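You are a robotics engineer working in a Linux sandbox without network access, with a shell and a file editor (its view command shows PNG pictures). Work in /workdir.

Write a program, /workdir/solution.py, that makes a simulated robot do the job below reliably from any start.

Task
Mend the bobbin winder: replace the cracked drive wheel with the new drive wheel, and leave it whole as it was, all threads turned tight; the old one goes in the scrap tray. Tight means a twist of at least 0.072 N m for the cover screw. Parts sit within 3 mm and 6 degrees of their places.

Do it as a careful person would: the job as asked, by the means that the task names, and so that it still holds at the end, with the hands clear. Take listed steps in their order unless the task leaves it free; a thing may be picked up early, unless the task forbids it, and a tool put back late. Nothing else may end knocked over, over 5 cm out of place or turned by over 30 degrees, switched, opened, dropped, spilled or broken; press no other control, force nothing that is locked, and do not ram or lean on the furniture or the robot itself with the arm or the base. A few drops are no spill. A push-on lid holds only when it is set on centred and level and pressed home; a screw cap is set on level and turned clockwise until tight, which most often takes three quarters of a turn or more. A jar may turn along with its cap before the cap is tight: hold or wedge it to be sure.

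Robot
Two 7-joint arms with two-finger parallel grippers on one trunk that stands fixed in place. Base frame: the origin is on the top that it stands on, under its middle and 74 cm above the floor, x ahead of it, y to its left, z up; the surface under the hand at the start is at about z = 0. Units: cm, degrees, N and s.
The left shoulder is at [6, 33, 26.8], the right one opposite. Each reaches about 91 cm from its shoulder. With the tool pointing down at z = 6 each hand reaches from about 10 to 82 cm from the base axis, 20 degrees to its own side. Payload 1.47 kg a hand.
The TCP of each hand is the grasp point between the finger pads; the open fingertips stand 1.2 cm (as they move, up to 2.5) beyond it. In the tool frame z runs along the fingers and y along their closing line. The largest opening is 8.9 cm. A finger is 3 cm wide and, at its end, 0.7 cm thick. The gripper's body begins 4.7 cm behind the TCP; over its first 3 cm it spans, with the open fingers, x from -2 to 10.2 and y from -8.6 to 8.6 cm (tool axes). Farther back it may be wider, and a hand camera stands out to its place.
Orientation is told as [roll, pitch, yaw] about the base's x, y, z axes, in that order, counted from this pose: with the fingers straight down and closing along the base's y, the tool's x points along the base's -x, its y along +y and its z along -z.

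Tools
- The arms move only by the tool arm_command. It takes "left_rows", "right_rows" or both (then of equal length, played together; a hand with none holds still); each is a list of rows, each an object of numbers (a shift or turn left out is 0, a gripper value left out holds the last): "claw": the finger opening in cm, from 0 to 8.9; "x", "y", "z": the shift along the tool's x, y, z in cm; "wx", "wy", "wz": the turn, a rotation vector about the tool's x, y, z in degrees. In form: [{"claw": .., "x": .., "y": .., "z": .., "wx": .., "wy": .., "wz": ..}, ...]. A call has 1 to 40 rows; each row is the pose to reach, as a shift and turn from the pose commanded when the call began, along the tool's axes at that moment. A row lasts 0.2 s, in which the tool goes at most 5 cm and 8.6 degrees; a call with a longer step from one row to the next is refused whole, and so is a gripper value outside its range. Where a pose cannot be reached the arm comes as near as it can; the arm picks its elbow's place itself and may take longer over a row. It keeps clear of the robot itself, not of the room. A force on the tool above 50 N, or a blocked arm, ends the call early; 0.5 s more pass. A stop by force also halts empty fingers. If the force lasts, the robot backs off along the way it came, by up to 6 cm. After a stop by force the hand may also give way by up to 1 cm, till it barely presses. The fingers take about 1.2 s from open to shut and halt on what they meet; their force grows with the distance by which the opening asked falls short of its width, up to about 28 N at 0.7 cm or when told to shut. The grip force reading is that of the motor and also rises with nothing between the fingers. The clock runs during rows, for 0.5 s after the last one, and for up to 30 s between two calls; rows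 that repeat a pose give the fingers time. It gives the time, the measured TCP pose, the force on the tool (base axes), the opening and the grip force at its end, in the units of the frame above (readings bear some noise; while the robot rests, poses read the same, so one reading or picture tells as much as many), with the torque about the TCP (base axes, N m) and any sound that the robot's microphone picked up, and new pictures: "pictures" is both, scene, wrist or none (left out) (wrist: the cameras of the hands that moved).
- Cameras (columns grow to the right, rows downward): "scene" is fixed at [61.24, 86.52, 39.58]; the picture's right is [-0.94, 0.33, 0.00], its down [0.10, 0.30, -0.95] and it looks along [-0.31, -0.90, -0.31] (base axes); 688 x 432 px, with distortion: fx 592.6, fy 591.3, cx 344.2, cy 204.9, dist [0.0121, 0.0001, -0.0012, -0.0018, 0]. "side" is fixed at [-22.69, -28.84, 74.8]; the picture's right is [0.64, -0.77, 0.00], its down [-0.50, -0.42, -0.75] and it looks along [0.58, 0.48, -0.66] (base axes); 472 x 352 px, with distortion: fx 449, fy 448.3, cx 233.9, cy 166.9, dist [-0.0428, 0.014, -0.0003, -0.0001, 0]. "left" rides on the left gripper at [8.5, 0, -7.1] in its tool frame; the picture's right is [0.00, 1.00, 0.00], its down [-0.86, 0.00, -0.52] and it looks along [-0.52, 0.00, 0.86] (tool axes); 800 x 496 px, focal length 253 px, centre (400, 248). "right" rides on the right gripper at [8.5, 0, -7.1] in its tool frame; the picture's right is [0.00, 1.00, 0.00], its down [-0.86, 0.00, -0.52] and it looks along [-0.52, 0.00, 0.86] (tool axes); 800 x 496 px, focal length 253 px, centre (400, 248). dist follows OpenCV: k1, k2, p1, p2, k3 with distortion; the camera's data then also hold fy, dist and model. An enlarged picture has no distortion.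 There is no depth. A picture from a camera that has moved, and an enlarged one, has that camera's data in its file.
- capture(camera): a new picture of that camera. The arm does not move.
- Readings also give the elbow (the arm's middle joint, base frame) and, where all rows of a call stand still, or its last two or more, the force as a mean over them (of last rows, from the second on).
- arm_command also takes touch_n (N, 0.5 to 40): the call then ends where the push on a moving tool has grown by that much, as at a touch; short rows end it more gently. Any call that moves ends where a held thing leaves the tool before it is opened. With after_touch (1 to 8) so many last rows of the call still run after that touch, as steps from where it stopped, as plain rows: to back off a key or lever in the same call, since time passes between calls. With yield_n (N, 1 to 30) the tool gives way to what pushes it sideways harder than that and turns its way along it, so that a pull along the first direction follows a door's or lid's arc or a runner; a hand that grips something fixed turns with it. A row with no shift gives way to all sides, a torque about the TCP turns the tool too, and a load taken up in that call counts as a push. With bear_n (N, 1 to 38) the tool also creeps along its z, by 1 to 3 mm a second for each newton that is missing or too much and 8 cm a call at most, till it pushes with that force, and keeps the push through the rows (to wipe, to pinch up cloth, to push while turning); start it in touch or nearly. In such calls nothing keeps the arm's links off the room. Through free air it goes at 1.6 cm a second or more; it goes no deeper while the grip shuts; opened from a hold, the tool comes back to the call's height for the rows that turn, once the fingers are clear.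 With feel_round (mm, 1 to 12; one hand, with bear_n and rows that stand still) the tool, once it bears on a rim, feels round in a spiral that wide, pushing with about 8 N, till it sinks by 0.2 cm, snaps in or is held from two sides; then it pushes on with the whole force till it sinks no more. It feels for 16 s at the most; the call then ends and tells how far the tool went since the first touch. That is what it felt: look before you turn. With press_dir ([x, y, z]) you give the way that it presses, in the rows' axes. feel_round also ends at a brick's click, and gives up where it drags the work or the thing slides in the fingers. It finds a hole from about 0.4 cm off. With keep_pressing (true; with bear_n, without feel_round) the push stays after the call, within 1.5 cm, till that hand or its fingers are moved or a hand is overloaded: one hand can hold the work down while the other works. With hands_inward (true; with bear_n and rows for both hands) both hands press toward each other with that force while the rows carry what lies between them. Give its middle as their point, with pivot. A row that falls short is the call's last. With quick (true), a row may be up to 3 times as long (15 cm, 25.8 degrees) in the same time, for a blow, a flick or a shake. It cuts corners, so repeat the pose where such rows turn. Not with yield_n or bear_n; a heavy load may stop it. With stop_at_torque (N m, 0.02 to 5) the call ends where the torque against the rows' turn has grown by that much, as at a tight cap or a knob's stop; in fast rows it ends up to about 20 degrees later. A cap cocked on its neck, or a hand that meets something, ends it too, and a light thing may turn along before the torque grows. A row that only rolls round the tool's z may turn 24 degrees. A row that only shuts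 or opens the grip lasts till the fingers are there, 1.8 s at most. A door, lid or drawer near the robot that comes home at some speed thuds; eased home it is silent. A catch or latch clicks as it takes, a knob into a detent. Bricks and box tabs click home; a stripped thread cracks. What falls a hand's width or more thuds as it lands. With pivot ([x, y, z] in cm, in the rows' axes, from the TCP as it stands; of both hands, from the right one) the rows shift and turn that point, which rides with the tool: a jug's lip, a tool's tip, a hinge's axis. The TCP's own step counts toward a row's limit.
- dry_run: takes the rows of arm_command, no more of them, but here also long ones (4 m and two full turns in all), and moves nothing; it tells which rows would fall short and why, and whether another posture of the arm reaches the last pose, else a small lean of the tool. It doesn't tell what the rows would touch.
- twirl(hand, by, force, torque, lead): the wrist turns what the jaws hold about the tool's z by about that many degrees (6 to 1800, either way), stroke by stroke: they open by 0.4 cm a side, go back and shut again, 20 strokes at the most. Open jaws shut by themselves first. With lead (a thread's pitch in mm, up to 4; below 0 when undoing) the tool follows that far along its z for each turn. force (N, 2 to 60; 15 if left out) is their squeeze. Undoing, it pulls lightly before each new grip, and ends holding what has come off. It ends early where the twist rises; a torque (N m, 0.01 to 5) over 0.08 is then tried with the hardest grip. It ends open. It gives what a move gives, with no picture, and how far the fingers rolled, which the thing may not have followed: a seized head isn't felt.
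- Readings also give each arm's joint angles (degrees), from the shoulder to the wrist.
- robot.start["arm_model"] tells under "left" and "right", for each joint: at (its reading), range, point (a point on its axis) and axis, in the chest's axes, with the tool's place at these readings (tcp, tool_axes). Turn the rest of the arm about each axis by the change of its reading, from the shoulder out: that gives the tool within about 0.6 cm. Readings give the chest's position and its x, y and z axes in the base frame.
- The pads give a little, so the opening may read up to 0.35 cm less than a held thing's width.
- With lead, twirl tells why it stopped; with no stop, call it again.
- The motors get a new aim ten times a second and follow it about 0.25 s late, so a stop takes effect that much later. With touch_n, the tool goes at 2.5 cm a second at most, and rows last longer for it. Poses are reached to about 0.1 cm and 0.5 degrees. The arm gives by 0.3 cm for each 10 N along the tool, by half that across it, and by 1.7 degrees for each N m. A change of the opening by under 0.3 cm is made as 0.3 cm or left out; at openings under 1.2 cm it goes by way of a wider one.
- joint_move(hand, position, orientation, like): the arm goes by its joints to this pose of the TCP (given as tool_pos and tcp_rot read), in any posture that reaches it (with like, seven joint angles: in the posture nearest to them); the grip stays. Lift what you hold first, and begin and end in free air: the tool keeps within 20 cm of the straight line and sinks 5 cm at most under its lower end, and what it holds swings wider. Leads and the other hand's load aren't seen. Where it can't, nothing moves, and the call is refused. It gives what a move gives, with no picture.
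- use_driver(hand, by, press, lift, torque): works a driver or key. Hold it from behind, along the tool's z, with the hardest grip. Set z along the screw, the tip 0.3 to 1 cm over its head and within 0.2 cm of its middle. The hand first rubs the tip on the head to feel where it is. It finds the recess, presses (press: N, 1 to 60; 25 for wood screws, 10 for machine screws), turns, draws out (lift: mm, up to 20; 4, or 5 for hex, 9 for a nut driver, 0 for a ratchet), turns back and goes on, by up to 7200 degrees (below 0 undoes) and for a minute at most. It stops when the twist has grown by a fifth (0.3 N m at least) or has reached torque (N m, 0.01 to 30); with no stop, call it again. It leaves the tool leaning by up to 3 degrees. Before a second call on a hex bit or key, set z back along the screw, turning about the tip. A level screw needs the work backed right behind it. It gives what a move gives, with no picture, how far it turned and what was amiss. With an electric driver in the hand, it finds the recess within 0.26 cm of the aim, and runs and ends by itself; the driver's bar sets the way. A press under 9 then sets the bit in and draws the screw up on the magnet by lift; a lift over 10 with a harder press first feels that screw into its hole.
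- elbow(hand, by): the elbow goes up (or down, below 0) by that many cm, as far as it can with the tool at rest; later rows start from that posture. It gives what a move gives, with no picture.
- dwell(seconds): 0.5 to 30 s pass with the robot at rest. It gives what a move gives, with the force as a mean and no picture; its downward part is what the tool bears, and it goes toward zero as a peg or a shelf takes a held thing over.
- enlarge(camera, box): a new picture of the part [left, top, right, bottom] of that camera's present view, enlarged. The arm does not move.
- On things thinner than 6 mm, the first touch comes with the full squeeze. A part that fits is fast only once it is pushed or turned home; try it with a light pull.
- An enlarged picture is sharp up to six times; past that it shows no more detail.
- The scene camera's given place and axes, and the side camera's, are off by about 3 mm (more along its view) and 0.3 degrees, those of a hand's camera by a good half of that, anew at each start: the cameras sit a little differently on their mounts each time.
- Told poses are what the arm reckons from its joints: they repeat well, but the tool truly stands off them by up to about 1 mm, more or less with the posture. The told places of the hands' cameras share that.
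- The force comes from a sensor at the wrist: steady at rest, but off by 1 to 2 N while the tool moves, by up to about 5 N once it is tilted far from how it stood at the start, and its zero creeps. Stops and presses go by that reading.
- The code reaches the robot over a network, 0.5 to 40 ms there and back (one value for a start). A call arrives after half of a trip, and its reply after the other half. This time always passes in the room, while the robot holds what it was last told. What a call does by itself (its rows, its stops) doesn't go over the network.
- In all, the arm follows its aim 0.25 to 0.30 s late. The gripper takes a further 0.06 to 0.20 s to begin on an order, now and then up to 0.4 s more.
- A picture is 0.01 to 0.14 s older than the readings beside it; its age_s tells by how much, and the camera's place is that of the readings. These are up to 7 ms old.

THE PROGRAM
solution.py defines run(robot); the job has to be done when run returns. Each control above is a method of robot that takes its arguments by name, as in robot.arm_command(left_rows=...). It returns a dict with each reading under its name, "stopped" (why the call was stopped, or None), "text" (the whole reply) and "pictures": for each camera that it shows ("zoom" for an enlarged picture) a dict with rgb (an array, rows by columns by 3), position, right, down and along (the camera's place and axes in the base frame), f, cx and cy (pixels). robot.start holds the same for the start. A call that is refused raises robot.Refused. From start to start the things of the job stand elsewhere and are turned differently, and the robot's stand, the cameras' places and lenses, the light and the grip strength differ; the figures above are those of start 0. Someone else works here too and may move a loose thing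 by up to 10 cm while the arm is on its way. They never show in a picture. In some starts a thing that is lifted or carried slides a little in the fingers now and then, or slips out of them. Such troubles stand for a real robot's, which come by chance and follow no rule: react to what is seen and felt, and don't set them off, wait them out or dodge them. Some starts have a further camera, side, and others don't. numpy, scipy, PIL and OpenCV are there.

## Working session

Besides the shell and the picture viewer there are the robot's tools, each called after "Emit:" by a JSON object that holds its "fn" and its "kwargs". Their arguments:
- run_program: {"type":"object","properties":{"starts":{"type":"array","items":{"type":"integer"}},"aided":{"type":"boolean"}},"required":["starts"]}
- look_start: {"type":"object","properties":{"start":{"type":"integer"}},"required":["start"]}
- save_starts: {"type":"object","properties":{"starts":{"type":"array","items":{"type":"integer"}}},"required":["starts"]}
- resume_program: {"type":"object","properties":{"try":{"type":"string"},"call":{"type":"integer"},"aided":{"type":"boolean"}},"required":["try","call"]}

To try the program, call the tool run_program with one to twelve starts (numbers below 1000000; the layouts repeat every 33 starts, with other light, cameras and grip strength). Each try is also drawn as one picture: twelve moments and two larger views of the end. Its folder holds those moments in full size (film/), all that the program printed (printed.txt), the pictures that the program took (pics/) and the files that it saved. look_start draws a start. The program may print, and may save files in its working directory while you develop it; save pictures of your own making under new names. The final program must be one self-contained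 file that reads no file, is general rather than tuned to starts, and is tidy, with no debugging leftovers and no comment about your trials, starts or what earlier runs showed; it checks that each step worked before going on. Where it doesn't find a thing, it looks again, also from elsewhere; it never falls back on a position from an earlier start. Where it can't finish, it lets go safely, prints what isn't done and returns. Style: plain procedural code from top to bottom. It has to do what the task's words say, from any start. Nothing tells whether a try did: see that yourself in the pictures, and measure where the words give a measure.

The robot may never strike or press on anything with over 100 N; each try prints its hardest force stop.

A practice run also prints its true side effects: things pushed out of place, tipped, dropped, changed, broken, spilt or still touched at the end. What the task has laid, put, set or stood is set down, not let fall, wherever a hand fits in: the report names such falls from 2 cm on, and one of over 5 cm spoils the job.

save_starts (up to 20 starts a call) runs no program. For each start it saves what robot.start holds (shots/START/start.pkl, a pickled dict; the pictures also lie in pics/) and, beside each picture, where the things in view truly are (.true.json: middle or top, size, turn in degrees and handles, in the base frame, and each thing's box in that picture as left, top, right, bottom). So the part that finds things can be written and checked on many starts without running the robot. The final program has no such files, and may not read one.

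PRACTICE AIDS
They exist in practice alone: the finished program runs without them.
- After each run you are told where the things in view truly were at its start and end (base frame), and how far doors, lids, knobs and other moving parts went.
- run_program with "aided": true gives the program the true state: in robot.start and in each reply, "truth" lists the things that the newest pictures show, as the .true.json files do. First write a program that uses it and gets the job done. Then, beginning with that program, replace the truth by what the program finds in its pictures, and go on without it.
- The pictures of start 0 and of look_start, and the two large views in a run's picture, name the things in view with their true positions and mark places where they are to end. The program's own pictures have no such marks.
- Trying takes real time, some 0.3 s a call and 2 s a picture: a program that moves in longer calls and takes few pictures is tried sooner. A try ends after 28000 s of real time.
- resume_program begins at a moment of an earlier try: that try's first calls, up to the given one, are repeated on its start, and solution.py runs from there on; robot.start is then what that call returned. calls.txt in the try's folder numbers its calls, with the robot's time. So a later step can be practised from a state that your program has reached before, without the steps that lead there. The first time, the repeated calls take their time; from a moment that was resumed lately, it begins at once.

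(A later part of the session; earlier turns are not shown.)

```bash
cd /workdir && cat src/p2.py
```

```text
# ---------------------------------------------------------------- finding things by colour

def camera(picture, change=0):
    """The camera of a picture; the right one is corrected by what is known of its mount."""
    offset = (mount + change) * (picture['hand'] == 'right')
    u, _, vt = np.linalg.svd(np.column_stack([picture['right'], picture['down'], picture['along']]))
    axes = u @ vt
    return dict(eye=picture['position'] + axes @ offset[:3], axes=axes @ turn(offset[3:]), f=picture['f'],
                middle=np.array([picture['cx'], picture['cy']]) - 0.5, size=picture['rgb'].shape[1::-1])


def project(cam, points):
    d = (points - cam['eye']) @ cam['axes']
    return cam['middle'] + cam['f'] * d[..., :2] / np.maximum(d[..., 2:], 1e-3)


def sample(image, pixels, border=cv2.BORDER_REPLICATE):
    flat = np.clip(pixels, -9, 9999).astype(np.float32).reshape(len(pixels), -1, 2)
    values = cv2.remap(image, flat, None, cv2.INTER_LINEAR, borderMode=border)
    return values.reshape(pixels.shape[:-1] + image.shape[2:])


def colours(picture):
    """How much each pixel is of each named colour, judged against the green of the table."""
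    if 'colours' not in picture:
        r, g, b = np.log(cv2.GaussianBlur(picture['rgb'].astype(np.float32), (0, 0), 0.8) + 3).transpose(2, 0, 1)
        u, v = r - g, b - g
        counts, us, vs = np.histogram2d(u[g > 3.5], v[g > 3.5], 40, [[-0.44, -0.04]] * 2)
        counts = cv2.GaussianBlur(counts, (0, 0), 1.5)
        peaks = (counts == cv2.dilate(counts, np.ones((7, 7)))) * counts
        i, j = np.unravel_index((peaks * us[:-1, None] ** 4 * vs[:-1] ** 2).argmax(), counts.shape)
        u, v = u - np.float32(us[i] + 0.005), v - np.float32(vs[j] + 0.005)
        off = np.hypot(u, v)
        tint = np.hypot(*(x - np.median(x[100:-100, 250:-250]) for x in (u + v, 0.7 * (u - v))))
        light = g - (np.median(g[off < 0.04]) if (off < 0.04).any() else np.median(g))

        def above(x, limit, soft):
            return np.clip((x - limit) / soft + 0.5, 0, 1)
        picture['colours'] = {
            'table': above(-off, -0.085, 0.06),
            'floor': above(-tint, -0.08, 0.05) * above(g - cv2.blur(g, (151, 151)), -0.45, 0.2),
            'dark': above(-light, 0.45, 0.4) * above(-u, -0.4, 0.1),
            'cream': above(-np.hypot(u - 0.2, v - 0.04), -0.1, 0.06) * above(light, -0.1, 0.3),
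            'grey': above(-np.hypot(u - 0.12, v - 0.17), -0.11, 0.06),
            'red': above(u, 0.5, 0.2) * above(v, -0.16, 0.1),
            'wood': above(u, 0.34, 0.1) * above(-v, 0.05, 0.08) * above(v, -0.65, 0.2),
            'yellow': above(-v, 0.35, 0.2) * above(-u, -0.5, 0.1)}
    return picture['colours']


def grid(middle, reach, step):
    """Places on the table within a square around the middle."""
    line = np.arange(-round(reach / step), round(reach / step) + 1) * step
    x, y = np.meshgrid(middle[0] + line, middle[1] + line, indexing='ij')
    return np.dstack([x, y, 0 * x])


def plan(pictures, kind, places):
    """How much each place shows a colour in any of the pictures, or with 'not', in none."""
    found = np.max([sample(colours(picture)[kind.split()[-1]], project(camera(picture), places), cv2.BORDER_CONSTANT)
                    for picture in pictures], axis=0)
    return 1 - found if kind.startswith('not') else found


def box_distance(local, middle, half):
    d = np.abs(local[..., :2] - middle) - half
    return np.linalg.norm(np.maximum(d, 0), axis=-1) + np.minimum(d.max(-1), 0)


def search(pictures, name, middle, reach, floor=0.0):
    """The best match of a thing's colour patches near the middle, as (score, pose)."""
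    size = max(np.hypot(*np.abs(mid) + half) + far for _, _, mid, half, _, far in SIGNS[name])
    step = float(np.clip(size / 26, reach / 250, 1.0))
    places, stamp = grid(middle, reach + size, step) + floor * UP, grid(ROUND, size, step)
    maps = [plan(pictures, kind, places + z * UP) for kind, z, *_ in SIGNS[name]]
    near = np.hypot(places[..., 0] - middle[0], places[..., 1] - middle[1]) < reach
    best = -1.0, None
    for yaw in HEADINGS[name]:
        score = near.astype(np.float32)
        for found, (_, _, mid, half, inner, outer) in zip(maps, SIGNS[name]):
            d = box_distance(stamp @ spin(yaw), mid, half)
            patch = np.clip(np.minimum(d - inner, outer - d) / step + 0.5, 0, 1).astype(np.float32)
            score *= cv2.filter2D(found, -1, patch / patch.sum())
        k = np.unravel_index(score.argmax(), score.shape)
        if score[k] > best[0]:
            best = float(score[k]), (places[k], spin(yaw))
    return best


def strays(picture, name):
    """The places where a picture shows something unknown of about this thing's size, the likeliest first."""
    def meet(pixels, z):
        rays = np.c_[(pixels - cam['middle']) / cam['f'], np.ones(len(pixels))] @ cam['axes'].T
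        return cam['eye'] + rays * (z - cam['eye'][2]) / np.minimum(rays[:, 2:], -0.1)

    def is_over_support(points):
        at, axes = pose_of(support)
        return support == 'table' or box_distance((points - at) @ axes, *BULK[support][0][:2]) < -0.3
    cam, own, found = camera(picture), family(name), []
    for support, (kind, height) in FLOORS.items():
        floor = pose_of(support)[0][2] + height
        mask = np.uint8(colours(picture)['yellow'] > 0.5 if name == 'driver' else colours(picture)[kind] < 0.5)[::2, ::2]
        for z in np.arange(floor + 0.5, 16) if name != 'driver' else ():
            points = meet(2 * np.c_[columns, rows], z)
            mask[rows, columns] = (room(points, own) > 0.3) & (z > floor + 1 or is_over_support(points))
        _, _, stats, middles = cv2.connectedComponentsWithStats(mask.copy())
        for count, at in zip(stats[1:, cv2.CC_STAT_AREA], meet(2 * middles[1:], floor + size_of(name).min() / 2)):
            area = count * (2 * (at - cam['eye']) @ cam['axes'][:, 2] / cam['f']) ** 2
            misfit = abs(np.log(area / np.sort(size_of(name))[1:].prod() / 0.7))
            if misfit < 1.4 and support not in (name, *lost) and is_over_support(at) and room(at, own) > 0:
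                found.append((misfit + span(at, pose_of(name)[0]) / 15 + (room(at, own) < 0.8), at_height(at, floor)))
    return [at for _, at in sorted(found, key=lambda stray: stray[0]) if visible(picture['fingers'], at[None], cam)[0]]


# ---------------------------------------------------------------- measuring things by their edges

def outline(solid, eye):
    """Points on a solid's edges, with the edges' directions."""
    points, along = [np.zeros((0, 3))], [np.zeros((0, 3))]
    for r, z, n in solid.get('rings', ()):
        a = np.linspace(0, 2 * np.pi, n, endpoint=False)
        points.append(np.c_[r * np.cos(a), r * np.sin(a), np.full(n, z)])
        along.append(np.c_[-np.sin(a), np.cos(a), np.zeros(n)])
    ex, ey, _ = (eye - solid['at']) @ solid['axes']
    for r, z0, z1, n in solid.get('sides', ()):
        for side in (-1, 1):
            a = np.arctan2(ey, ex) + side * np.arccos(r / max(r, np.hypot(ex, ey)))
            points.append(np.c_[np.full(n, r * np.cos(a)), np.full(n, r * np.sin(a)), np.linspace(z0, z1, n)])
            along.append(np.tile(UP, (n, 1)))
    if solid.get('edges'):
        (x0, y0, z0), (x1, y1, z1) = solid['low'], solid['high']
        corners = [(x0, y0), (x1, y0), (x1, y1), (x0, y1)]
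        for i, corner in enumerate(corners):
            for a, b, n in (((*corners[i - 1], z1), (*corner, z1), 30 if i % 2 else 24),
                            ((*corners[i - 1], z0), (*corner, z0), 14), ((*corner, z0), (*corner, z1), 5)):
                points.append(np.linspace(a, b, n + 2)[1:-1])
                along.append(np.tile(unit(np.subtract(b, a)), (n, 1)))
    return solid['at'] + np.vstack(points) @ solid['axes'].T, np.vstack(along) @ solid['axes'].T


def solids_of(names, changes=()):
    return [solid for name in names if name in SHAPE for solid in SHAPE[name](*pose_of(name, changes))]


def outlines(names, eye, changes=()):
    """The edge points of these things, with their directions and the name of the thing for each."""
    parts = [(*outline(solid, eye), name) for name in names for solid in solids_of([name], changes)]
    points, along, owners = zip(*parts)
    return np.vstack(points), np.vstack(along), np.repeat(owners, [len(part) for part in points])


def inside(solid, points):
    q = (points - solid['at']) @ solid['axes']
    if 'profile' in solid:
        r, z = solid['profile'].T
        return np.hypot(q[..., 0], q[..., 1]) < np.interp(q[..., 2], z, r, 0, 0) - 0.004
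    low, high, wall = solid['low'], solid['high'], solid['wall']
    within = np.all((q > low + 0.004) & (q < high - 0.004), axis=-1)
    within[within] = np.any((q[within] < low + (wall, wall, 0)) | (q[within] > high - wall), axis=-1)
    return within


def visible(solids, points, cam):
    depths = np.r_[np.arange(0.03, 1, 0.04), np.arange(1, 4, 0.08), np.arange(4, 18, 0.25)]
    rays = points[:, None] + unit(cam['eye'] - points)[:, None] * depths[:, None]
    pixels = project(cam, points)
    clear = np.all((pixels > 4) & (pixels < np.array(cam['size']) - 5), axis=1)
    for solid in solids:
        clear[clear] = ~inside(solid, rays[clear]).any(1)
    return clear


def tone(picture):
    """The smoothed picture, with its dark parts brought up. Also notes how grainy it is."""
    if 'tone' not in picture:
        smooth = cv2.GaussianBlur(np.sqrt(picture['rgb'].astype(np.float32) / 255 + 0.01), (0, 0), 0.9)
        picture['tone'] = smooth
        picture['grain'] = float(np.median(np.linalg.norm(smooth[2::5, ::5] - smooth[:-2:5, ::5], axis=-1)) / 2)
    return picture['tone']


def nearest_edges(picture, pixels, tangents, reach):
    """For each pixel, how far across its edge the picture has one, and how clear that one is."""
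    normals = tangents @ [[0, 1], [-1, 0]]
    d = np.arange(-reach - 1, reach + 1.01, 0.5)
    line = pixels[:, None, None] + d[:, None, None] * normals[:, None, None]
    values = sample(tone(picture), line + np.array([[-2], [0], [2]]) * tangents[:, None, None]).mean(2)
    d, slope = d[3:-3], np.linalg.norm(values[:, 4:] - values[:, :-4], axis=-1) / 2
    before, here, after = slope[:, :-2], slope[:, 1:-1], slope[:, 2:]
    peak = (here >= before) & (here > after)
    k = np.arange(len(pixels)), np.argmax(peak * np.sqrt(here) * np.exp(-0.8 * (d / reach) ** 2), axis=1)
    shift = 0.25 * (after[k] - before[k]) / (np.abs(2 * here[k] - before[k] - after[k]) + 1e-9)
    clearness = peak[k] * np.clip((here[k] - picture['grain']) / 0.016, 0, 1) ** 2
    return d[k[1]] + np.clip(shift, -0.25, 0.25), clearness, normals


def motions(name, points, owners, cam, changes):
    """How the edge points move, as the camera sees them, with each of a thing's six freedoms."""
    if name == 'mount':
        origin, frame, share = cam['eye'], cam['axes'], -1
    else:
        origin, frame = pose_of(name, changes)[0], pose_of(where[name][0], changes)[1]
        share = np.isin(owners, family(name))[:, None]
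    return ([share * axis + 0 * points for axis in frame.T]
            + [share * np.cross(np.radians(axis), points - origin) for axis in frame.T])


def fit(pictures, slacks, start=ZERO, reaches=(0.35, 0.2, 0.12, 0.07, 0.04)):
    """Adjust the poses of things until their edges lie on those of the pictures.

    slacks tells for each thing how far it may be off in shift and turn; start is a first shift for
    the first of them. Returns the changes, and for each thing the share of its edges that was found.
    """
    names = [name for name in slacks if name != 'mount']
    prior = (np.concatenate(list(slacks.values())) + 1e-4) ** -2
    x = np.r_[start, np.zeros(len(prior) - 3)]
    changes = dict(zip(slacks, x.reshape(-1, 6)))
    for reach in reaches:
        solids, rows = solids_of(where, changes), []
        for picture in pictures:
            cam = camera(picture, changes.get('mount', 0))
            points, along, owners = outlines(names, cam['eye'], changes)
            clear = visible(solids + picture['fingers'], points, cam)
            if clear.sum() < 10:
                return changes, dict.fromkeys(names + ['all', 'count'], 0.0)
            points, along, owners = points[clear], along[clear], owners[clear]
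            pixels = project(cam, points)
            tangents = unit(project(cam, points + 0.01 * along) - pixels + 1e-9)
            window = max(3, round(reach * cam['f'] / np.linalg.norm(points.mean(0) - cam['eye'])))
            gap, weight, normals = nearest_edges(picture, pixels, tangents, window)
            moves = np.array([move for name in slacks for move in motions(name, points, owners, cam, changes)])
            slopes = ((project(cam, points + 1e-3 * moves) - pixels) * normals).sum(-1).T / 1e-3
            rows.append((slopes, gap, weight, owners))
        slopes, gaps, weights, owners = map(np.concatenate, zip(*rows))
        step = 0 * x
        for scale in np.geomspace(window, max(0.8, window / 5), 6):
            w = weights / (1 + ((gaps - slopes @ step) / scale) ** 2) ** 2 / (4 * scale ** 2)
            step = np.linalg.solve(slopes.T @ (slopes * w[:, None]) + np.diag(prior), slopes.T @ (w * gaps) - prior * x)
        x += step
    found = (weights > 0.03) & (np.abs(gaps - slopes @ step) < 1.5)
    shares = {name: found[owners == name].sum() / max(12, np.sum(owners == name)) for name in names}
    return changes, dict(shares, all=found.sum() / max(40, len(found)), count=found.sum())


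def best_shift(picture, name, shifts, changes=(), blur=0.0):
    """The shift that lays a thing's edges best on the picture's, and by what factor it stands out."""
    cam = camera(picture)
    points, along, _ = outlines([name], cam['eye'], changes)
    clear = visible(solids_of([name, where[name][0]], changes), points, cam)
    if clear.sum() < 10:
        return ZERO, 0.0
    points, along = points[clear], along[clear]
    across = unit(project(cam, points + 0.01 * along) - project(cam, points)) @ [[0, 1], [-1, 0]]
    across *= max(1.0, blur * cam['f'] / np.linalg.norm(points[0] - cam['eye']))
    pixels = project(cam, points + shifts[:, None])
    slopes = np.linalg.norm(sample(tone(picture), pixels + across) - sample(tone(picture), pixels - across), axis=-1)
    scores = np.sqrt(slopes).mean(1)
    return shifts[scores.argmax()], scores.max() / np.median(scores)


def adopt(changes):
    for name, change in changes.items():
        if name == 'mount':
            mount[:] += change
        else:
            support, at, axes = where[name]
            where[name] = support, at + change[:3], turn(change[3:]) @ axes
```

```bash
cd /workdir && cat src/p3.py
```

```text
# ---------------------------------------------------------------- room for the hands

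def hand_points(opening):
    """Points all over the fingers, and points all over the rest of a hand, in the tool frame."""
    def fill(*boxes):
        lines = [[np.linspace(a, b, int((b - a) / 1.5) + 2) for a, b in box] for box in boxes]
        return np.vstack([np.stack(np.meshgrid(*axes), -1).reshape(-1, 3) for axes in lines])
    y = opening / 2
    tips = fill([(-1.5, 1.5), (-y - 0.9, y + 0.9), (-1, fingertip(opening))], [(-2, 2), (-y - 3.5, y + 3.5), (-4.7, -2)])
    palm_and_camera = fill([(-2, 2.5), (-7, 7), (-7.7, -4.7)], [(2, 11.4), (-2.6, 2.6), (-10.2, -5.8)])
    wrist = [spin(angle) @ [5.6, 0, z] for angle in range(0, 360, 20) for z in (-8.4, -11, -14, -17, -21, -25)]
    return tips, np.vstack([palm_and_camera, wrist])


def room(points, but=()):
    """How far each point is from the things on the table, the named ones left out."""
    least = np.full(points.shape[:-1], 99.0)
    for name in where:
        if name in BULK and name not in (*but, *lost, *family('hand')):
            at, axes = pose_of(name)
            local = (points - at) @ axes
            for middle, half, height in BULK[name]:
                over = np.maximum(local[..., 2] - height, -local[..., 2] - 1)
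                if name == 'leaflet':
                    over = np.maximum(over, 0.5 * local[..., 2] - 0.866 * local[..., 1])
                least = np.minimum(least, np.maximum(box_distance(local, middle, half), over))
    return least


def carried(points, poses):
    return np.array([at + points @ axes.T for at, axes in poses])


def has_room(pose, opening, working_on):
    """Whether a hand fits at this pose; its fingers may come close to what they work on."""
    if span(pose[0] - 31 * pose[1][:, 2], BASE['right']) < 16:     # the wrist
        return False
    tips, body = (carried(points, [pose]) for points in hand_points(opening))
    near = [name for name in family(working_on) if name != 'body']
    return room(tips + 0.3 * UP, near).min() > 0.3 and min(room(body).min(), body[..., 2].min()) > 0.8


def free_spots(radius):
    """Empty places on the table for a thing of this radius, the handiest first."""
    spindle = pose_of('winder')[0]
    places = grid(spindle, 44, 1.0)
    green = plan(views, 'table', places)
    for name in where:
        if where[name][0] == 'table' and name in GRIP:
            green[np.linalg.norm(places - pose_of(name)[0], axis=-1) < 4] = 1
    margin = np.minimum(cv2.distanceTransform(np.uint8(green > 0.4), cv2.DIST_L2, 5), room(places)) - radius
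    out = np.linalg.norm(places - BASE['right'], axis=-1)
    cost = (np.linalg.norm(places - spindle, axis=-1) + 3 * np.maximum(7 - margin, 0)
            + 3 * np.maximum(np.abs(out - 40) - 13, 0) + 3 * np.maximum(24 - np.linalg.norm(places, axis=-1), 0)
            + 3 * np.maximum(30 - np.linalg.norm(places - BASE['left'], axis=-1), 0))
    spots = []
    for k in np.argsort(cost, axis=None):
        spot = places.reshape(-1, 3)[k]
        if margin.flat[k] > 2.5 and all(span(spot, other) > 6 for other in spots):
            spots.append(spot)
            if len(spots) == 8:
                break
    return spots


# ---------------------------------------------------------------- moving the hands

def call(control, **arguments):
    try:
        now.update(getattr(now['robot'], control)(**arguments))
    except now['robot'].Refused as reason:
        raise Mishap(f'the robot refuses: {reason}') from None


def force(hand='right'):
    return np.array(now[hand + '_ft_force'], float)


def steps(start, poses, shift=4.8, swing=8.4):
    """The poses, with more between them so that no step is too long."""
    out = []
    for at, axes in poses:
        line, w = at - start[0], rotvec(start[1].T @ axes)
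        n = int(np.ceil(max(1, np.linalg.norm(line) / shift, np.linalg.norm(w) / swing)))
        out += [(start[0] + line * k / n, start[1] @ turn(w * k / n)) for k in range(1, n + 1)]
        start = at, axes
    return out


def as_rows(hand, poses, claw=None):
    rows, w = [], ZERO
    for pose in poses:
        shift, axes = compose(inverse(aim[hand]), pose)
        short = rotvec(axes)
        w = min(short, short - 360 * unit(short + 1e-12), key=lambda v: np.linalg.norm(v - w))
        rows.append(dict(zip(('x', 'y', 'z', 'wx', 'wy', 'wz'), np.round(np.r_[shift, w], 4).tolist())))
        if claw is not None:
            rows[-1]['claw'] = float(claw)
    return rows


def reachable(*legs):
    """Whether the arms can follow these legs one after another; each is a hand and its poses."""
    stages = [dict(aim)]
    for hand, poses in legs:
        stages += [{**stages[-1], hand: pose} for pose in poses]
    rows = {hand + '_rows': as_rows(hand, [stage[hand] for stage in stages[1:]]) for hand, _ in legs}
    try:
        return 'every row is in reach' in now['robot'].dry_run(**rows)['text']
    except now['robot'].Refused:
        return False


def play(hand, poses, claw=None, **options):
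    """Move a hand through the poses. Returns why it was stopped, if it was."""
    for k in range(0, len(poses), 40):
        part = poses[k:k + 40]
        call('arm_command', **{hand + '_rows': as_rows(hand, part, claw)}, **options)
        stopped = now['stopped']
        if not stopped and 'bear_n' not in options and np.linalg.norm(tool_pose(hand)[0] - part[-1][0]) > 1.6:
            stopped = 'the arm fell short'
        follow_aim(hand, part, stopped, 'bear_n' in options)
        name = in_hand()
        if name and hand == 'right' and (now['right_width'] < 0.6 * now['held width'] or SLIPPED in str(stopped)):
            lose(name)
            raise Mishap(f'the {name} slipped out of the fingers')
        if stopped:
            return stopped
    return None


def follow_aim(hand, poses, stopped, pressed):
    """Keep track of the commanded pose, from which the next rows will count."""
    at, axes = tool_pose(hand)
    if stopped:
        line = steps(aim[hand], poses, 0.05, 0.5)
        poses = [min(line, key=lambda p: np.linalg.norm(p[0] - at) + 4 * np.linalg.norm(p[1] - axes))]
    off, twist = at - poses[-1][0], rotvec(poses[-1][1].T @ axes)
    if pressed:
        share = 1.0
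    elif np.linalg.norm(force(hand)) > 2.5 and not stopped:
        share = 0.0
    elif np.linalg.norm(off) > 0.25 or np.linalg.norm(twist) > 1.2:
        share = 1.0
    else:
        share = 0.0 if stopped else 0.25
    aim[hand] = poses[-1][0] + share * off, poses[-1][1] @ turn(share * twist)


def move(pose, hand='right', shift=4.8, **options):
    """Move a hand along a straight line. Where the right arm falls short, it goes on with a lower elbow."""
    for _ in range(4):
        stopped = play(hand, steps(aim[hand], [pose], shift), **options)
        if stopped or hand == 'left' or aim[hand][0][2] < pose[0][2] + 0.3 or now['right_elbow'][2] < 38:
            break
        call('elbow', hand=hand, by=-4)
    return stopped


def set_claw(opening, hand='right'):
    play(hand, [aim[hand]], opening)


def press(hand, push):
    """Lower a hand onto what is close under it, and on until it pushes with this force. Returns whether it does."""
    wanted = force(hand)[2] + push
    move(raised(aim[hand], -2.1), hand, 0.25, touch_n=4)
    for _ in range(10):
        missing = wanted - force(hand)[2]
        if missing < 1.5 or move(raised(aim[hand], -min(0.4, 0.025 * missing)), hand, 0.08):
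            break
    return wanted - force(hand)[2] < 5


def roll_at(hand, at, yaw):
    """The wrist's roll: 0 when the camera faces away from the arm's base."""
    return wrap(yaw - heading(at - BASE[hand]) - 180)


def present_roll(hand):
    joint = now[hand + '_joint angles'][6] * (1 if hand == 'left' else -1)
    return joint + wrap(roll_at(hand, aim[hand][0], yaw_of(aim[hand][1])) - joint)


def arcs(hand, goal):
    """Ways to the goal round the arm's base, seen from above: the direct one, then one that keeps closer in."""
    def polar(at, axes):
        return np.r_[heading(at - BASE[hand]), span(at, BASE[hand]), roll_at(hand, at, yaw_of(axes)),
                     rotvec(spin(-yaw_of(axes)) @ axes @ DOWN)]
    first, last = polar(*aim[hand]), polar(*goal)
    first[2] = present_roll(hand)
    is_far = abs(last[2] - first[2]) > 30 or span(aim[hand][0], goal[0]) > 12
    for most in (99, 28) if is_far else (99,):
        between = [np.r_[min(knot[0], 68), np.clip(knot[1], 24, most), knot[2:]]    # wide of the trunk and the base
                   for knot in (first, last) if is_far and (knot[0] > 72 or not 22 < knot[1] < most)]
        arc = [first]
        for a, b in zip([first] + between, between + [last]):
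            d = b - a
            n = max(1, np.hypot(np.radians(d[0]) * max(a[1], b[1]), d[1]) / 5.5,
                    np.hypot(d[0] + d[2], np.linalg.norm(d[3:])) / 20)
            arc += list(np.linspace(a, b, int(np.ceil(n)) + 1)[1:])
        yield [(BASE[hand] + spin(v[0])[:, 0] * v[1], spin(v[0] + v[2] + 180) @ turn(v[3:]) @ DOWN) for v in arc]


def route(hand, goal, then=()):
    """A way to the goal that is just high enough to clear everything.

    Gives None where the arm could not follow that way, and then these further poses.
    """
    def lifted(lowest):
        return [raised(pose, z) for pose, z in zip(arc, np.linspace(*np.maximum(ends, lowest), len(arc)))]

    def is_clear(way):
        swept = carried(points, steps(way[0], way, 2.5, 20))
        return swept[..., 2].min() > 0.8 and room(swept).min() > min(2.0 if len(way) > 2 else 0.8, from_wall - 0.3)
    points = np.vstack(hand_points(now[hand + '_width']))
    if hand == 'right' and in_hand():
        at, axes = tool_pose()
        points = np.vstack([points, (outlines([in_hand()], at)[0][::3] - at) @ axes, where[in_hand()][1]])
    ends, from_wall = (aim[hand][0][2], goal[0][2]), room(carried(points, [raised(aim[hand], 60)])).min()
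    heights = np.arange(min(ends), max(*ends, 44) + 1)
    for arc in arcs(hand, goal):
        if is_clear(lifted(heights[-1])):
            lowest = next(z for z in heights if is_clear(lifted(z)))
            way = lifted(lowest)
            way = [way[0]] * 2 * bool(lowest > ends[0]) + way[1:] + [way[-1], goal] * bool(lowest > ends[1])
            return way if reachable((hand, way + list(then))) else None
    return None


def travel(goals, hand='right', claw=None):
    """Take a hand through free air to the first of these poses that it can reach."""
    for goal in goals:
        way = route(hand, goal)
        if way:
            stopped = play(hand, steps(aim[hand], way, 6, 21), claw, quick=True)
            if stopped:
                raise Mishap(f'the {hand} hand was stopped on its way: {stopped}')
            if now[hand + '_elbow'][2] < 46 and goal[0][2] > 7:
                call('elbow', hand=hand, by=30)
            return goal
    raise Mishap(f'the {hand} hand cannot get there')


def make_reachable(pose):
    """Lower the right elbow until the hand can go straight on to this pose."""
    for _ in range(6):
        if reachable(('right', [pose])):
            return
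        if now['right_elbow'][2] > 38:
            call('elbow', hand='right', by=-4)
    raise Mishap('the right arm cannot reach down there')


def stances(at, leans=(0,), yaws=range(0, 360, 20), most=165):
    """Pairs of yaw and lean for the right hand at a place, the easiest first."""
    def effort(stance):
        roll = roll_at('right', at, stance[0])
        if in_hand() and abs(slant()) > 30:     # a hand that has to lie level points best across the arm
            return abs(abs(roll) - 90)
        return abs(roll) + 0.6 * abs(roll - present_roll('right')) + 25 * abs(stance[1])
    return sorted(((yaw, lean) for yaw in yaws for lean in leans if abs(roll_at('right', at, yaw)) < most), key=effort)


def pick(options, complaint):
    """The first of the options; after each mishap in this step, the next one, as far as they go."""
    first = list(itertools.islice(options, now['mishaps'] + 1))
    if not first:
        raise Cramped(complaint)
    return first[-1]


def choose(options, goal, opening, working_on, rise):
    """An option whose goal has room for the right hand and can be reached from above. For a lying thing, the first."""
    poses = ((option, goal(*option)) for option in options)
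    good = (option for option, pose in poses
            if has_room(pose, opening, working_on) and route('right', drawn_back(pose, rise), [pose]))
    return pick(itertools.islice(good, 1 if is_lying(working_on) else None), f'the hand cannot get at the {working_on}')
```

```bash
cd /workdir && sed -n 1,430p src/p4.py
```

```text
# ---------------------------------------------------------------- looking

def wide_view(hand='right'):
    call('capture', camera=hand)
    return dict(now['pictures'][hand], hand=hand, fingers=fingers(*tool_pose()))


def zoom(points, margin):
    """An enlarged picture of these points and what is round them, from the right hand's camera."""
    eye, axes = compose(tool_pose(), (LENS_PLACE, LENS_AXES))
    points = np.vstack([points + margin * side * axis for axis in axes.T[:2] for side in (-1, 1)])
    size = np.array([800, 496])
    pixels = np.clip(project(dict(eye=eye, axes=axes, f=253.0, middle=size / 2), points), 0, size)
    low, high = pixels.min(0), pixels.max(0)
    half = size / 2 * max(1 / 5, *(high - low) / size)
    middle = np.clip((low + high) / 2, half, size - half)
    call('enlarge', camera='right', box=np.round(np.r_[middle - half, middle + half]).astype(int).tolist())
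    return dict(now['pictures']['zoom'], hand='right', fingers=fingers(*tool_pose()))


def close_up(names, margin=0.8):
    return zoom(outlines([name for name in names if name != 'body'], tool_pose()[0])[0], margin)


def slacks_of(name):
    """How far a thing, and each part on it, may be off the pose that is noted for it."""
    level = (0.4, 0.4, 0.02, 0, 0, 3 * (name in ('winder', 'stand', 'cover')))
    slacks = {name: level if tilt_of(pose_of(name)[1]) < 2 else (0.4, 0.4, 0.04, 2, 2, 5)}
    for part in family(name)[1:]:
        lean = 0 if name == 'winder' else 2 if part == 'driver' else 6
        slacks[part] = FIXED if part == 'body' else (0.04, 0.04, 0.02, lean, lean, 0.7 * (part == 'cover'))
    return slacks


def best_fit(picture, slacks, starts, enough=GOOD_MATCH):
    """Fit from one first shift after another, until the edges match well. Returns the share and the changes."""
    best = -1.0, None
    for start in starts:
        changes, shares = fit([picture], slacks, np.array(start, float))
        if shares['all'] > best[0]:
            best = shares['all'], changes
        if best[0] > enough:
            break
    return best


def measure(name, **looser):
    """Measure a thing and the parts on it, if it is about where it is thought to be."""
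    slacks = dict(slacks_of(name), **looser)
    share, changes = best_fit(close_up(slacks), slacks, NUDGES)
    if share > FAIR_MATCH:
        adopt(changes)
    return share > FAIR_MATCH


def spot(name, pictures, middle, reach):
    """Find a thing by its colours, near the middle."""
    score, pose = max((search([picture], name, middle, reach) for picture in pictures), key=lambda hit: hit[0])
    if score > 0.2:
        attach(name, 'table', pose)
    return score > 0.2


def recognise_screw(name, at):
    """Look for a screw's silhouette. One that points away from the camera may be standing on its head."""
    picture = zoom(at + 0.6 * UP, 2.0)
    score, (middle, axes) = search([picture], 'lying screw', at, 1.0, at[2])
    away = abs(wrap(heading(axes[:, 0]) - heading(middle - picture['position']))) < 15
    if score > FAIR_MATCH and away and (name in lost or tilt_of(pose_of(name)[1]) > 120):
        attach(name, 'table', (middle - 0.58 * axes[:, 0], DOWN))
    elif score > FAIR_MATCH:
        attach(name, 'table', resting(name, middle, axes @ turn(RESTS[name][0])))
    return score > FAIR_MATCH


def recognise(name, at):
    """Look closely whether a thing lies about this place, in any of the ways that it can."""
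    def guess(axes):
        attach(name, 'table', resting(name, at, axes))
        shift, score = best_shift(picture, name, grid(ROUND, width / 2, width / 20).reshape(-1, 3), blur=length / 32)
        return score, pose_of(name)[0] + shift, axes
    if name in SCREWS:
        return recognise_screw(name, at)
    (_, width, length), before, found = np.sort(size_of(name)), where[name], []
    picture = zoom(at + 0.6 * UP, 0.9 * length)
    for rest in RESTS[name]:
        yaws = range(0, 180, 8) if name == 'cover' else range(0, 360, 8) if rest[1] % 180 else [0]
        for _, *pose in sorted((guess(spin(yaw) @ turn(rest)) for yaw in yaws), key=lambda hit: -hit[0])[:2]:
            for slack, doubt in (((0.02, 0, 0), 0.0), ((0.3, 6, 6), 0.1)):      # lying flat, or propped on something
                attach(name, 'table', pose)
                changes, shares = fit([picture], {name: (0.5, 0.5, *slack, 6)}, ZERO, np.geomspace(width / 8, 0.04, 6))
                adopt(changes)
                points = outlines([name], tool_pose()[0])[0]
                if (shares['all'] - doubt > GOOD_MATCH and np.linalg.norm(changes[name][:3]) < length / 4
                        and visible([], points, camera(picture)).mean() > 0.8 and points[:, 2].min() > at[2] - 0.25):
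                    found.append((shares['all'] - doubt + shares['count'] / 600, where[name]))
    _, where[name] = max(found + [(0, before)], key=lambda hit: hit[0])
    return bool(found)


def find(name, reach):
    """Look for a thing from where the hand is."""
    if name not in RESTS:
        return spot(name, [wide_view()], pose_of(name)[0], reach)
    if not any(recognise(name, at) for at in strays(wide_view(), name)[:6]):
        return False
    lost.discard(name)
    if span(pose_of(name)[0], pose_of('winder')[0]) < 0.4:
        attach(name, 'winder')
    return True


def locate(name):
    """Measure a thing from where the hand is, or else look around for it."""
    at, axes = pose_of(name)
    if is_lying(name):
        return recognise(name, at - resting(name, ZERO, axes)[0]) or find(name, 16)
    if name == 'stand' and in_hand() and slant() < -45:     # out of a level hand's sight, but bolted down
        return True
    if name in SHAPE and measure(name):
        return True
    return find(name, 16) and (name not in SHAPE or measure(name))


def lookout(azimuth, out, roll=0.0, height=40.0, hand='right'):
    return BASE[hand] + spin(azimuth)[:, 0] * out + height * UP, attitude(azimuth + 180 + roll, 12)


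def hunt(name):
    """Look for a thing from high up: first around its last place, then all over the table."""
    at = pose_of(name)[0]
    azimuth, out = heading(at - BASE['right']), np.clip(span(at, BASE['right']), 26, 60)
    nearby = [(azimuth, out, roll, 28) for roll in (0, -80, 80)]
    for view in nearby + LOOKOUTS:
        if route('right', lookout(*view)):
            travel([lookout(*view)], claw=None if in_hand() else 8.8)
            if find(name, 25 if view in nearby else 60):
                return True
    return False


def is_known(name):
    """Whether it is known where a thing is, after looking for it if it was lost."""
    return name not in lost or find(name, 16) or hunt(name)


def approach(target, goal, options, opening, rise, back=0.0):
    """Choose how to get at the target, go over it and measure it. Returns the chosen option."""
    for _ in range(5):
        option = choose(options(), goal, opening, target, rise)
        before, (at, axes) = pose_of(target)[0], drawn_back(goal(*option), rise)
        arm = at + back * spin(yaw_of(axes))[:, 0] - before
        travel(((before + spin(angle) @ arm, spin(angle) @ axes) for angle in (0, 45, -45, 90, -90, 135, -135)),
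               claw=None if in_hand() else opening)
        if not locate(target):
            if not hunt(target):
                raise Mishap(f'the {target} is nowhere to be seen')
        elif span(before, pose_of(target)[0]) < 1.2 and has_room(goal(*option), opening, target):
            return option
    raise Mishap(f'cannot get a good look at the {target}')


def check_hold():
    """Measure how the held thing sits in the fingers."""
    name = in_hand()
    picture, yaw = close_up([name], 2.0 if name == 'driver' else 1.0), 1.5 * (name == 'cover' or slant() < -45)
    depth = BULK[name][0][2] - GRIP[name][1]
    shifts = [(x, 0, z) for x in (0, 0.4, -0.4) for z in (0, -0.3, 0.3, -0.6, 0.6, 1.0, 1.4, 1.9, 2.5) if z < depth]
    if name in SCREWS:
        share, changes = best_fit(picture, {name: (0.1, 0.1, 0.1, 2, 8, yaw)}, 0.5 * np.array(shifts), 0.7)
    else:
        share, changes = best_fit(picture, {name: (0.6, 0.15, 1.5, 0.7, 6, yaw)}, shifts, 0.88)
    if name not in ('driver', *SCREWS):
        firm = best_fit(picture, {name: (0.2, 0.15, 0.03, 0.7, 1.5, yaw)}, [ZERO])
        share, changes = firm if firm[0] > share - 0.06 else (share, changes)
    if share < (GOOD_MATCH if name == 'driver' else FAIR_MATCH):
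        raise Mishap(f'cannot see how the {name} sits in the fingers')
    adopt(changes)


def survey():
    """Find everything on the table, and move the left hand out of the way."""
    for hand in BASE:
        aim[hand] = tool_pose(hand)
        move(raised(aim[hand], max(0, 34 - aim[hand][0][2])), hand)
    azimuth = max(-42, heading(aim['left'][0] - BASE['left']))
    travel((lookout(azimuth, out, hand='left') for out in (32, 36, 28)), 'left')
    views[:] = [wide_view('left')]
    wanted = ['winder', 'tray', 'stand', 'new wheel']
    for view in LOOKOUTS:
        if wanted and route('right', lookout(*view)):
            travel([lookout(*view)])
            views.append(wide_view())
            wanted = [name for name in wanted if not spot(name, views[-2:], (28, -10), 50)]
    if wanted:
        raise Mishap('cannot see the ' + ' or the '.join(wanted))
    find_leaflet()
    where['driver'] = 'stand', SEAT['driver'] * UP, LEVEL
    where['body'] = 'winder', ZERO, LEVEL
    for name in ('old wheel', 'cover', 'collar', 'bobbin'):
        where[name] = 'winder', SEAT[name] * UP, LEVEL
    for name, x in SCREWS.items():
        where[name] = 'winder', np.array([x, 0, HEAD_TIGHT]), LEVEL
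    rest_left()


def find_leaflet():
    """Find the leaflet; the wall runs close behind it, along the table like the screwdriver's stand."""
    first = [dict(now['robot'].start['pictures'][hand], hand=hand) for hand in BASE]
    score, (at, axes) = search(views + first, 'leaflet', (30, -10), 50)
    if score < 0.15:
        raise Mishap('cannot see where the leaflet stands')
    attach('leaflet', 'table', (at, axes))
    along = spin(square_to('stand', heading(axes[:, 0])))
    corners = [at + axes @ [x, 19.3, 0] for x in (-21, 21)]
    attach('wall', 'table', (max(corners, key=lambda corner: corner @ along[:, 1]), along))


def rest_left():
    """Take the left hand to where it is least in the way."""
    def crowding(pose):
        return sum(max(0, 33 - span(pose[0], pose_of(name)[0])) for name in ('winder', 'tray', 'new wheel'))
    rests = [lookout(azimuth, out, 0, 42, 'left') for out in (44, 37, 30) for azimuth in range(-50, 61, 10)]
    travel(sorted((pose for pose in rests if has_room(pose, 12, 'winder')), key=crowding), 'left', 0)


def calibrate():
    """Learn how the right camera sits on its mount, by looking at the winder from three sides."""
    def goal(yaw, lean):
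        return at_height(pose_of('winder')[0], 18), attitude(yaw, lean)
    middle, _ = approach('winder', goal, lambda: stances(pose_of('winder')[0]), 8.8, 0)
    pictures = [close_up(family('winder'))]
    for side in (1, -1):
        travel(goal(middle + side * angle, 0) for angle in (115, 90, 60, 30, 0))
        pictures.append(close_up(family('winder')))
    fit_mount(pictures)


def fit_mount(pictures):
    """Shift the camera so that these pictures agree on the winder's place, then refine by all their edges."""
    slacks, starts = slacks_of('winder'), sorted(grid(ROUND, 1.0, 0.5).reshape(-1, 3), key=np.linalg.norm)
    seen = np.array([best_fit(picture, slacks, starts, 0.8)[1]['winder'][:3] for picture in pictures])
    axes = np.array([camera(picture)['axes'] for picture in pictures])
    shift = np.linalg.lstsq(np.vstack(axes - axes.mean(0)), np.hstack(seen.mean(0) - seen), rcond=0.2)[0]
    adopt({'mount': np.r_[shift, ZERO], 'winder': np.r_[(seen + axes @ shift).mean(0) * (1, 1, 0), ZERO]})
    changes, shares = fit(pictures, dict(slacks, mount=np.full(6, 0.2)))
    if shares['all'] < GOOD_MATCH:
        raise Mishap('the winder does not look the same from all sides')
    adopt(changes)


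# ---------------------------------------------------------------- taking and putting

def upright(axes):
    """The lean of these axes, without their yaw."""
    return axes @ spin(-heading(axes[:, 0]))


def yaws_on(name, *angles):
    """Yaws of the hand at these angles to a thing's length, either way round."""
    return [heading(pose_of(name)[1][:, 0]) + half + angle for half in (0, 180) for angle in angles]


def square_to(name, yaw):
    return min(yaws_on(name, 0), key=lambda other: abs(wrap(other - yaw)))


def opening_for(name):
    return GRIP[name][2] + is_lying(name) * (3 * ('wheel' in name) + 0.6 * (name in SCREWS))


def grasp_options(name):
    """The stances in which a thing can be gripped. A lying one is best taken with the camera toward its top."""
    support, (at, axes) = where[name][0], pose_of(name)
    if name == 'cover' and abs(axes[2, 0]) < 0.7:
        return stances(at, (0,), yaws_on(name, 0), 180 if support == 'table' else 165)
    if is_lying(name):
        askew = (180, 0, 90, -90, 150, -150, 30, -30)[:8 if size_of(name).max() < 5 else 2]
        return stances(at) if tilt_of(axes) > 165 else [(heading(axes[:, 2]) + angle, 0) for angle in askew]
    if name in SCREWS:
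        return stances(at, (SCREW_LEAN,), yaws_on(support, *range(0, 180, 15)))
    if support == 'stand':
        return stances(at, (0,), yaws_on(name, 0, 90))
    if support == 'winder':
        return stances(at, (0,), yaws_on(support, 0, -25, 25)) if 'wheel' in name else stances(at)
    return stances(at, (0, -12, 12)) + stances(at, (-22, 22, -27, -32, -40), range(0, 360, 8))


def grasp_pose(name, yaw, lean=0.0):
    """Where the tool has to be to grip a thing. A lying one is gripped near its top, or else on the camera's side."""
    at, axes = pose_of(name)
    if name == 'cover' or is_lying(name):
        yaw = min((option[0] for option in grasp_options(name)), key=lambda other: abs(wrap(other - yaw)))
    if is_lying(name):
        low, high = bounds(name, spin(-yaw) @ axes)
        length, width, _ = high - low
        along, across, _ = (spin(-yaw) @ axes)[:, 2]
        aside = 1.05 * length if name in SCREWS and abs(across) < 0.25 else max(0, length / 2 - 2.6)
        way = 1 if along > 0.5 else -1
        tips = at_height((low + high) / 2, max(low[2] + 0.1, high[2] - 3))
        return at + spin(yaw) @ (tips + (way * aside, 0, fingertip(width))), attitude(yaw)
    width, height, _ = GRIP[name]
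    tool, aside = attitude(yaw, lean) if name in SCREWS else upright(axes) @ attitude(yaw, lean), min(0.7, 0.4 * width)
    point = np.array([-aside * np.sign(lean), 0, fingertip(width)])
    return at + axes[:, 2] * (height + (1.5 - aside) * abs(np.sin(np.radians(lean)))) - tool @ point, tool


def carry_pose(at, yaw):
    """The tool's pose that brings the held thing upright to this place."""
    return compose((at, spin(yaw)), inverse(where[in_hand()][1:]))


def put_pose(place, yaw, lean):
    """The tool's pose in which the held thing, or else a finger beside it, comes down on this place."""
    (_, offset, axes), tool = where[in_hand()], attitude(yaw, lean)
    at = resting(in_hand(), place, tool @ axes)[0] - tool @ offset
    return at_height(at, max(at[2], place[2] - min(hand_points(now['held width'])[0] @ tool[2]))), tool


def grip(name, pose):
    """Come down round a thing from above and take hold of it."""
    at, axes = pose_of(name)
    width = size_of(name, pose[1].T @ axes)[1] if is_lying(name) else GRIP[name][0]
    over = at[2] + bounds(name, axes)[1][2] + 0.6 + fingertip(width) - pose[0][2]
    travel([drawn_back(pose, over + 2.5)], claw=opening_for(name))
    make_reachable(pose)
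    if not move(drawn_back(pose, over)):
        move(pose, shift=0.5, touch_n=5)
    if aim['right'][0][2] > pose[0][2] + 0.3:
        raise Mishap(f'the fingers do not get down round the {name}')
    set_claw(0)
    now['held width'] = now['right_width']
    if now['held width'] < 0.3:
        lose(name)
    is_askew = abs(axes[:, 2] @ pose[1][:, 1]) > 0.25
    if name in lost or abs(now['held width'] - width) > 0.25 + (0.7 if is_askew else 0.08) * width:
        raise Mishap(f'the fingers did not close on the {name}')
    twist = yaw_of(axes.T @ tool_pose()[1])
    twisted[name] = twisted.get(name, 0) + twist
    attach(name, 'hand', (at, axes if name == 'cover' and is_lying(name) else axes @ spin(twist)))


def let_go(name, support, pose):
    """Open the fingers, draw them off, and look whether the thing has stayed where it was put."""
    attach(name, support, pose)
    set_claw(max(GRIP[name][2], now['held width'] + 1.1))
    move(drawn_back(aim['right'], BULK[name][0][2] - GRIP[name][1] + 4.5))
    if tilt_of(pose[1]) > 0.1 and support == 'table':
        lose(name)
    elif best_fit(close_up([name]), {name: (0.4, 0.4, 0.2, 2, 2, 3 * (name == 'cover'))}, NUDGES)[0] < FAIR_MATCH:
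        raise Mishap(f'the {name} has not stayed where it was put')


def drag(name):
    """Draw a thing that cannot be gripped into the open, with the shut fingers pressed on its top."""
    def top():
        at, axes = pose_of(name)
        return at + at_height(middle_of(name, axes), bounds(name, axes)[1][2])

    def goal(yaw, lean, sideways):
        tool = spin(yaw) @ turn([sideways, lean, 0]) @ DOWN
        return top() - tool @ [-np.clip(0.9 * lean, -1.3, 1.3), -0.5 * np.sign(sideways), fingertip(0)], tool

    def options():
        return [(*stance, sideways) for sideways in (0, -15, 15, -28, 28)
                for stance in stances(top(), (0, -22) if sideways else (0, -1, 1, -22, 22), range(0, 360, 30))]

    def worth(way):
        points = outlines([name], tool_pose()[0])[0][::4]
        gaps = room(points + np.linspace(0.1, 1, 10)[:, None, None] * way, family(name)).min(1)
        return min(gaps[-1], span(top() + way, BASE['right']) - 18, 6) + 10 * min(*gaps, 0.3) - span(way, ZERO) / 10
    pose = goal(*approach(name, goal, options, 0, 6.0))
    travel([raised(pose, 1.2)])
    move(raised(pose, -0.6), shift=0.2, touch_n=4)
    ways = [length * spin(angle)[:, 0] for length in (5, 10, 15) for angle in range(0, 360, 10)]
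    for way in sorted(ways, key=worth, reverse=True):
        line = steps(aim['right'], [(aim['right'][0] + way - 0.35 * UP, pose[1])], 2.5)
        if all(has_room(raised(pose, 0.4), 0, name) for pose in line) and reachable(('right', line)):
            move(raised(aim['right'], -0.15))
            move(line[-1], shift=0.4, touch_n=15)
            break
    move(raised(aim['right'], 6))
    lose(name)


def take(name):
    """Pick a thing up from wherever it is, or draw it to where it can be picked up."""
    def goal(yaw, lean):
        return grasp_pose(name, yaw, lean)
    if name in lost and not (find(name, 16) or hunt(name)):
        raise Mishap(f'the {name} is nowhere to be seen')
    support = where[name][0]
    target = name if support in ('table', 'tray') else support
    try:
        option = approach(target, goal, lambda: grasp_options(name), opening_for(name),
                          8.0 if size_of(name).max() > 4 else 6.5)
    except Cramped:
        if target != name:
            raise
        return drag(name)
    pose, grasp = pose_of(name), goal(*option)
    foot = pose[0][2] + bounds(name, pose[1])[0][2]
    rise = {'winder': SPINDLE_TIP, 'stand': STAND_TOP}.get(support, foot + 1.0) + 1.2 - foot
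    grip(name, grasp)
    if (name in SCREWS or not option[1]) and move(raised(aim['right'], rise), shift=0.4, touch_n=12):
        move(grasp)
        let_go(name, support, pose)
        if name in SCREWS:
            unwound[name] -= 360
        raise Mishap(f'the {name} does not come free')
    if option[1]:
        move(drawn_back(aim['right'], 8.0), shift=1.5)


def set_down(name, pose, support, floor):
    travel([raised(pose, 2.2)])
    make_reachable(raised(pose, -0.3))
    move(raised(pose, -0.5), shift=0.25, touch_n=3)
    at, axes = pose_of(name)
    askew = tilt_of(axes) > 5 and support == 'table'
    let_go(name, support, (at, axes) if askew else (at_height(at, floor), spin(heading(axes[:, 0]))))


def park(name, away=0.0):
    """Set the held thing down on a free part of the table, as nearly upright as the hand can lean.

    One that cannot stand is laid down. One that lies the wrong way round in the fingers is turned for a better grip.
    """
    wanted = -slant() if slant() < 45 else 0
    if name in (*SCREWS, 'driver'):
```

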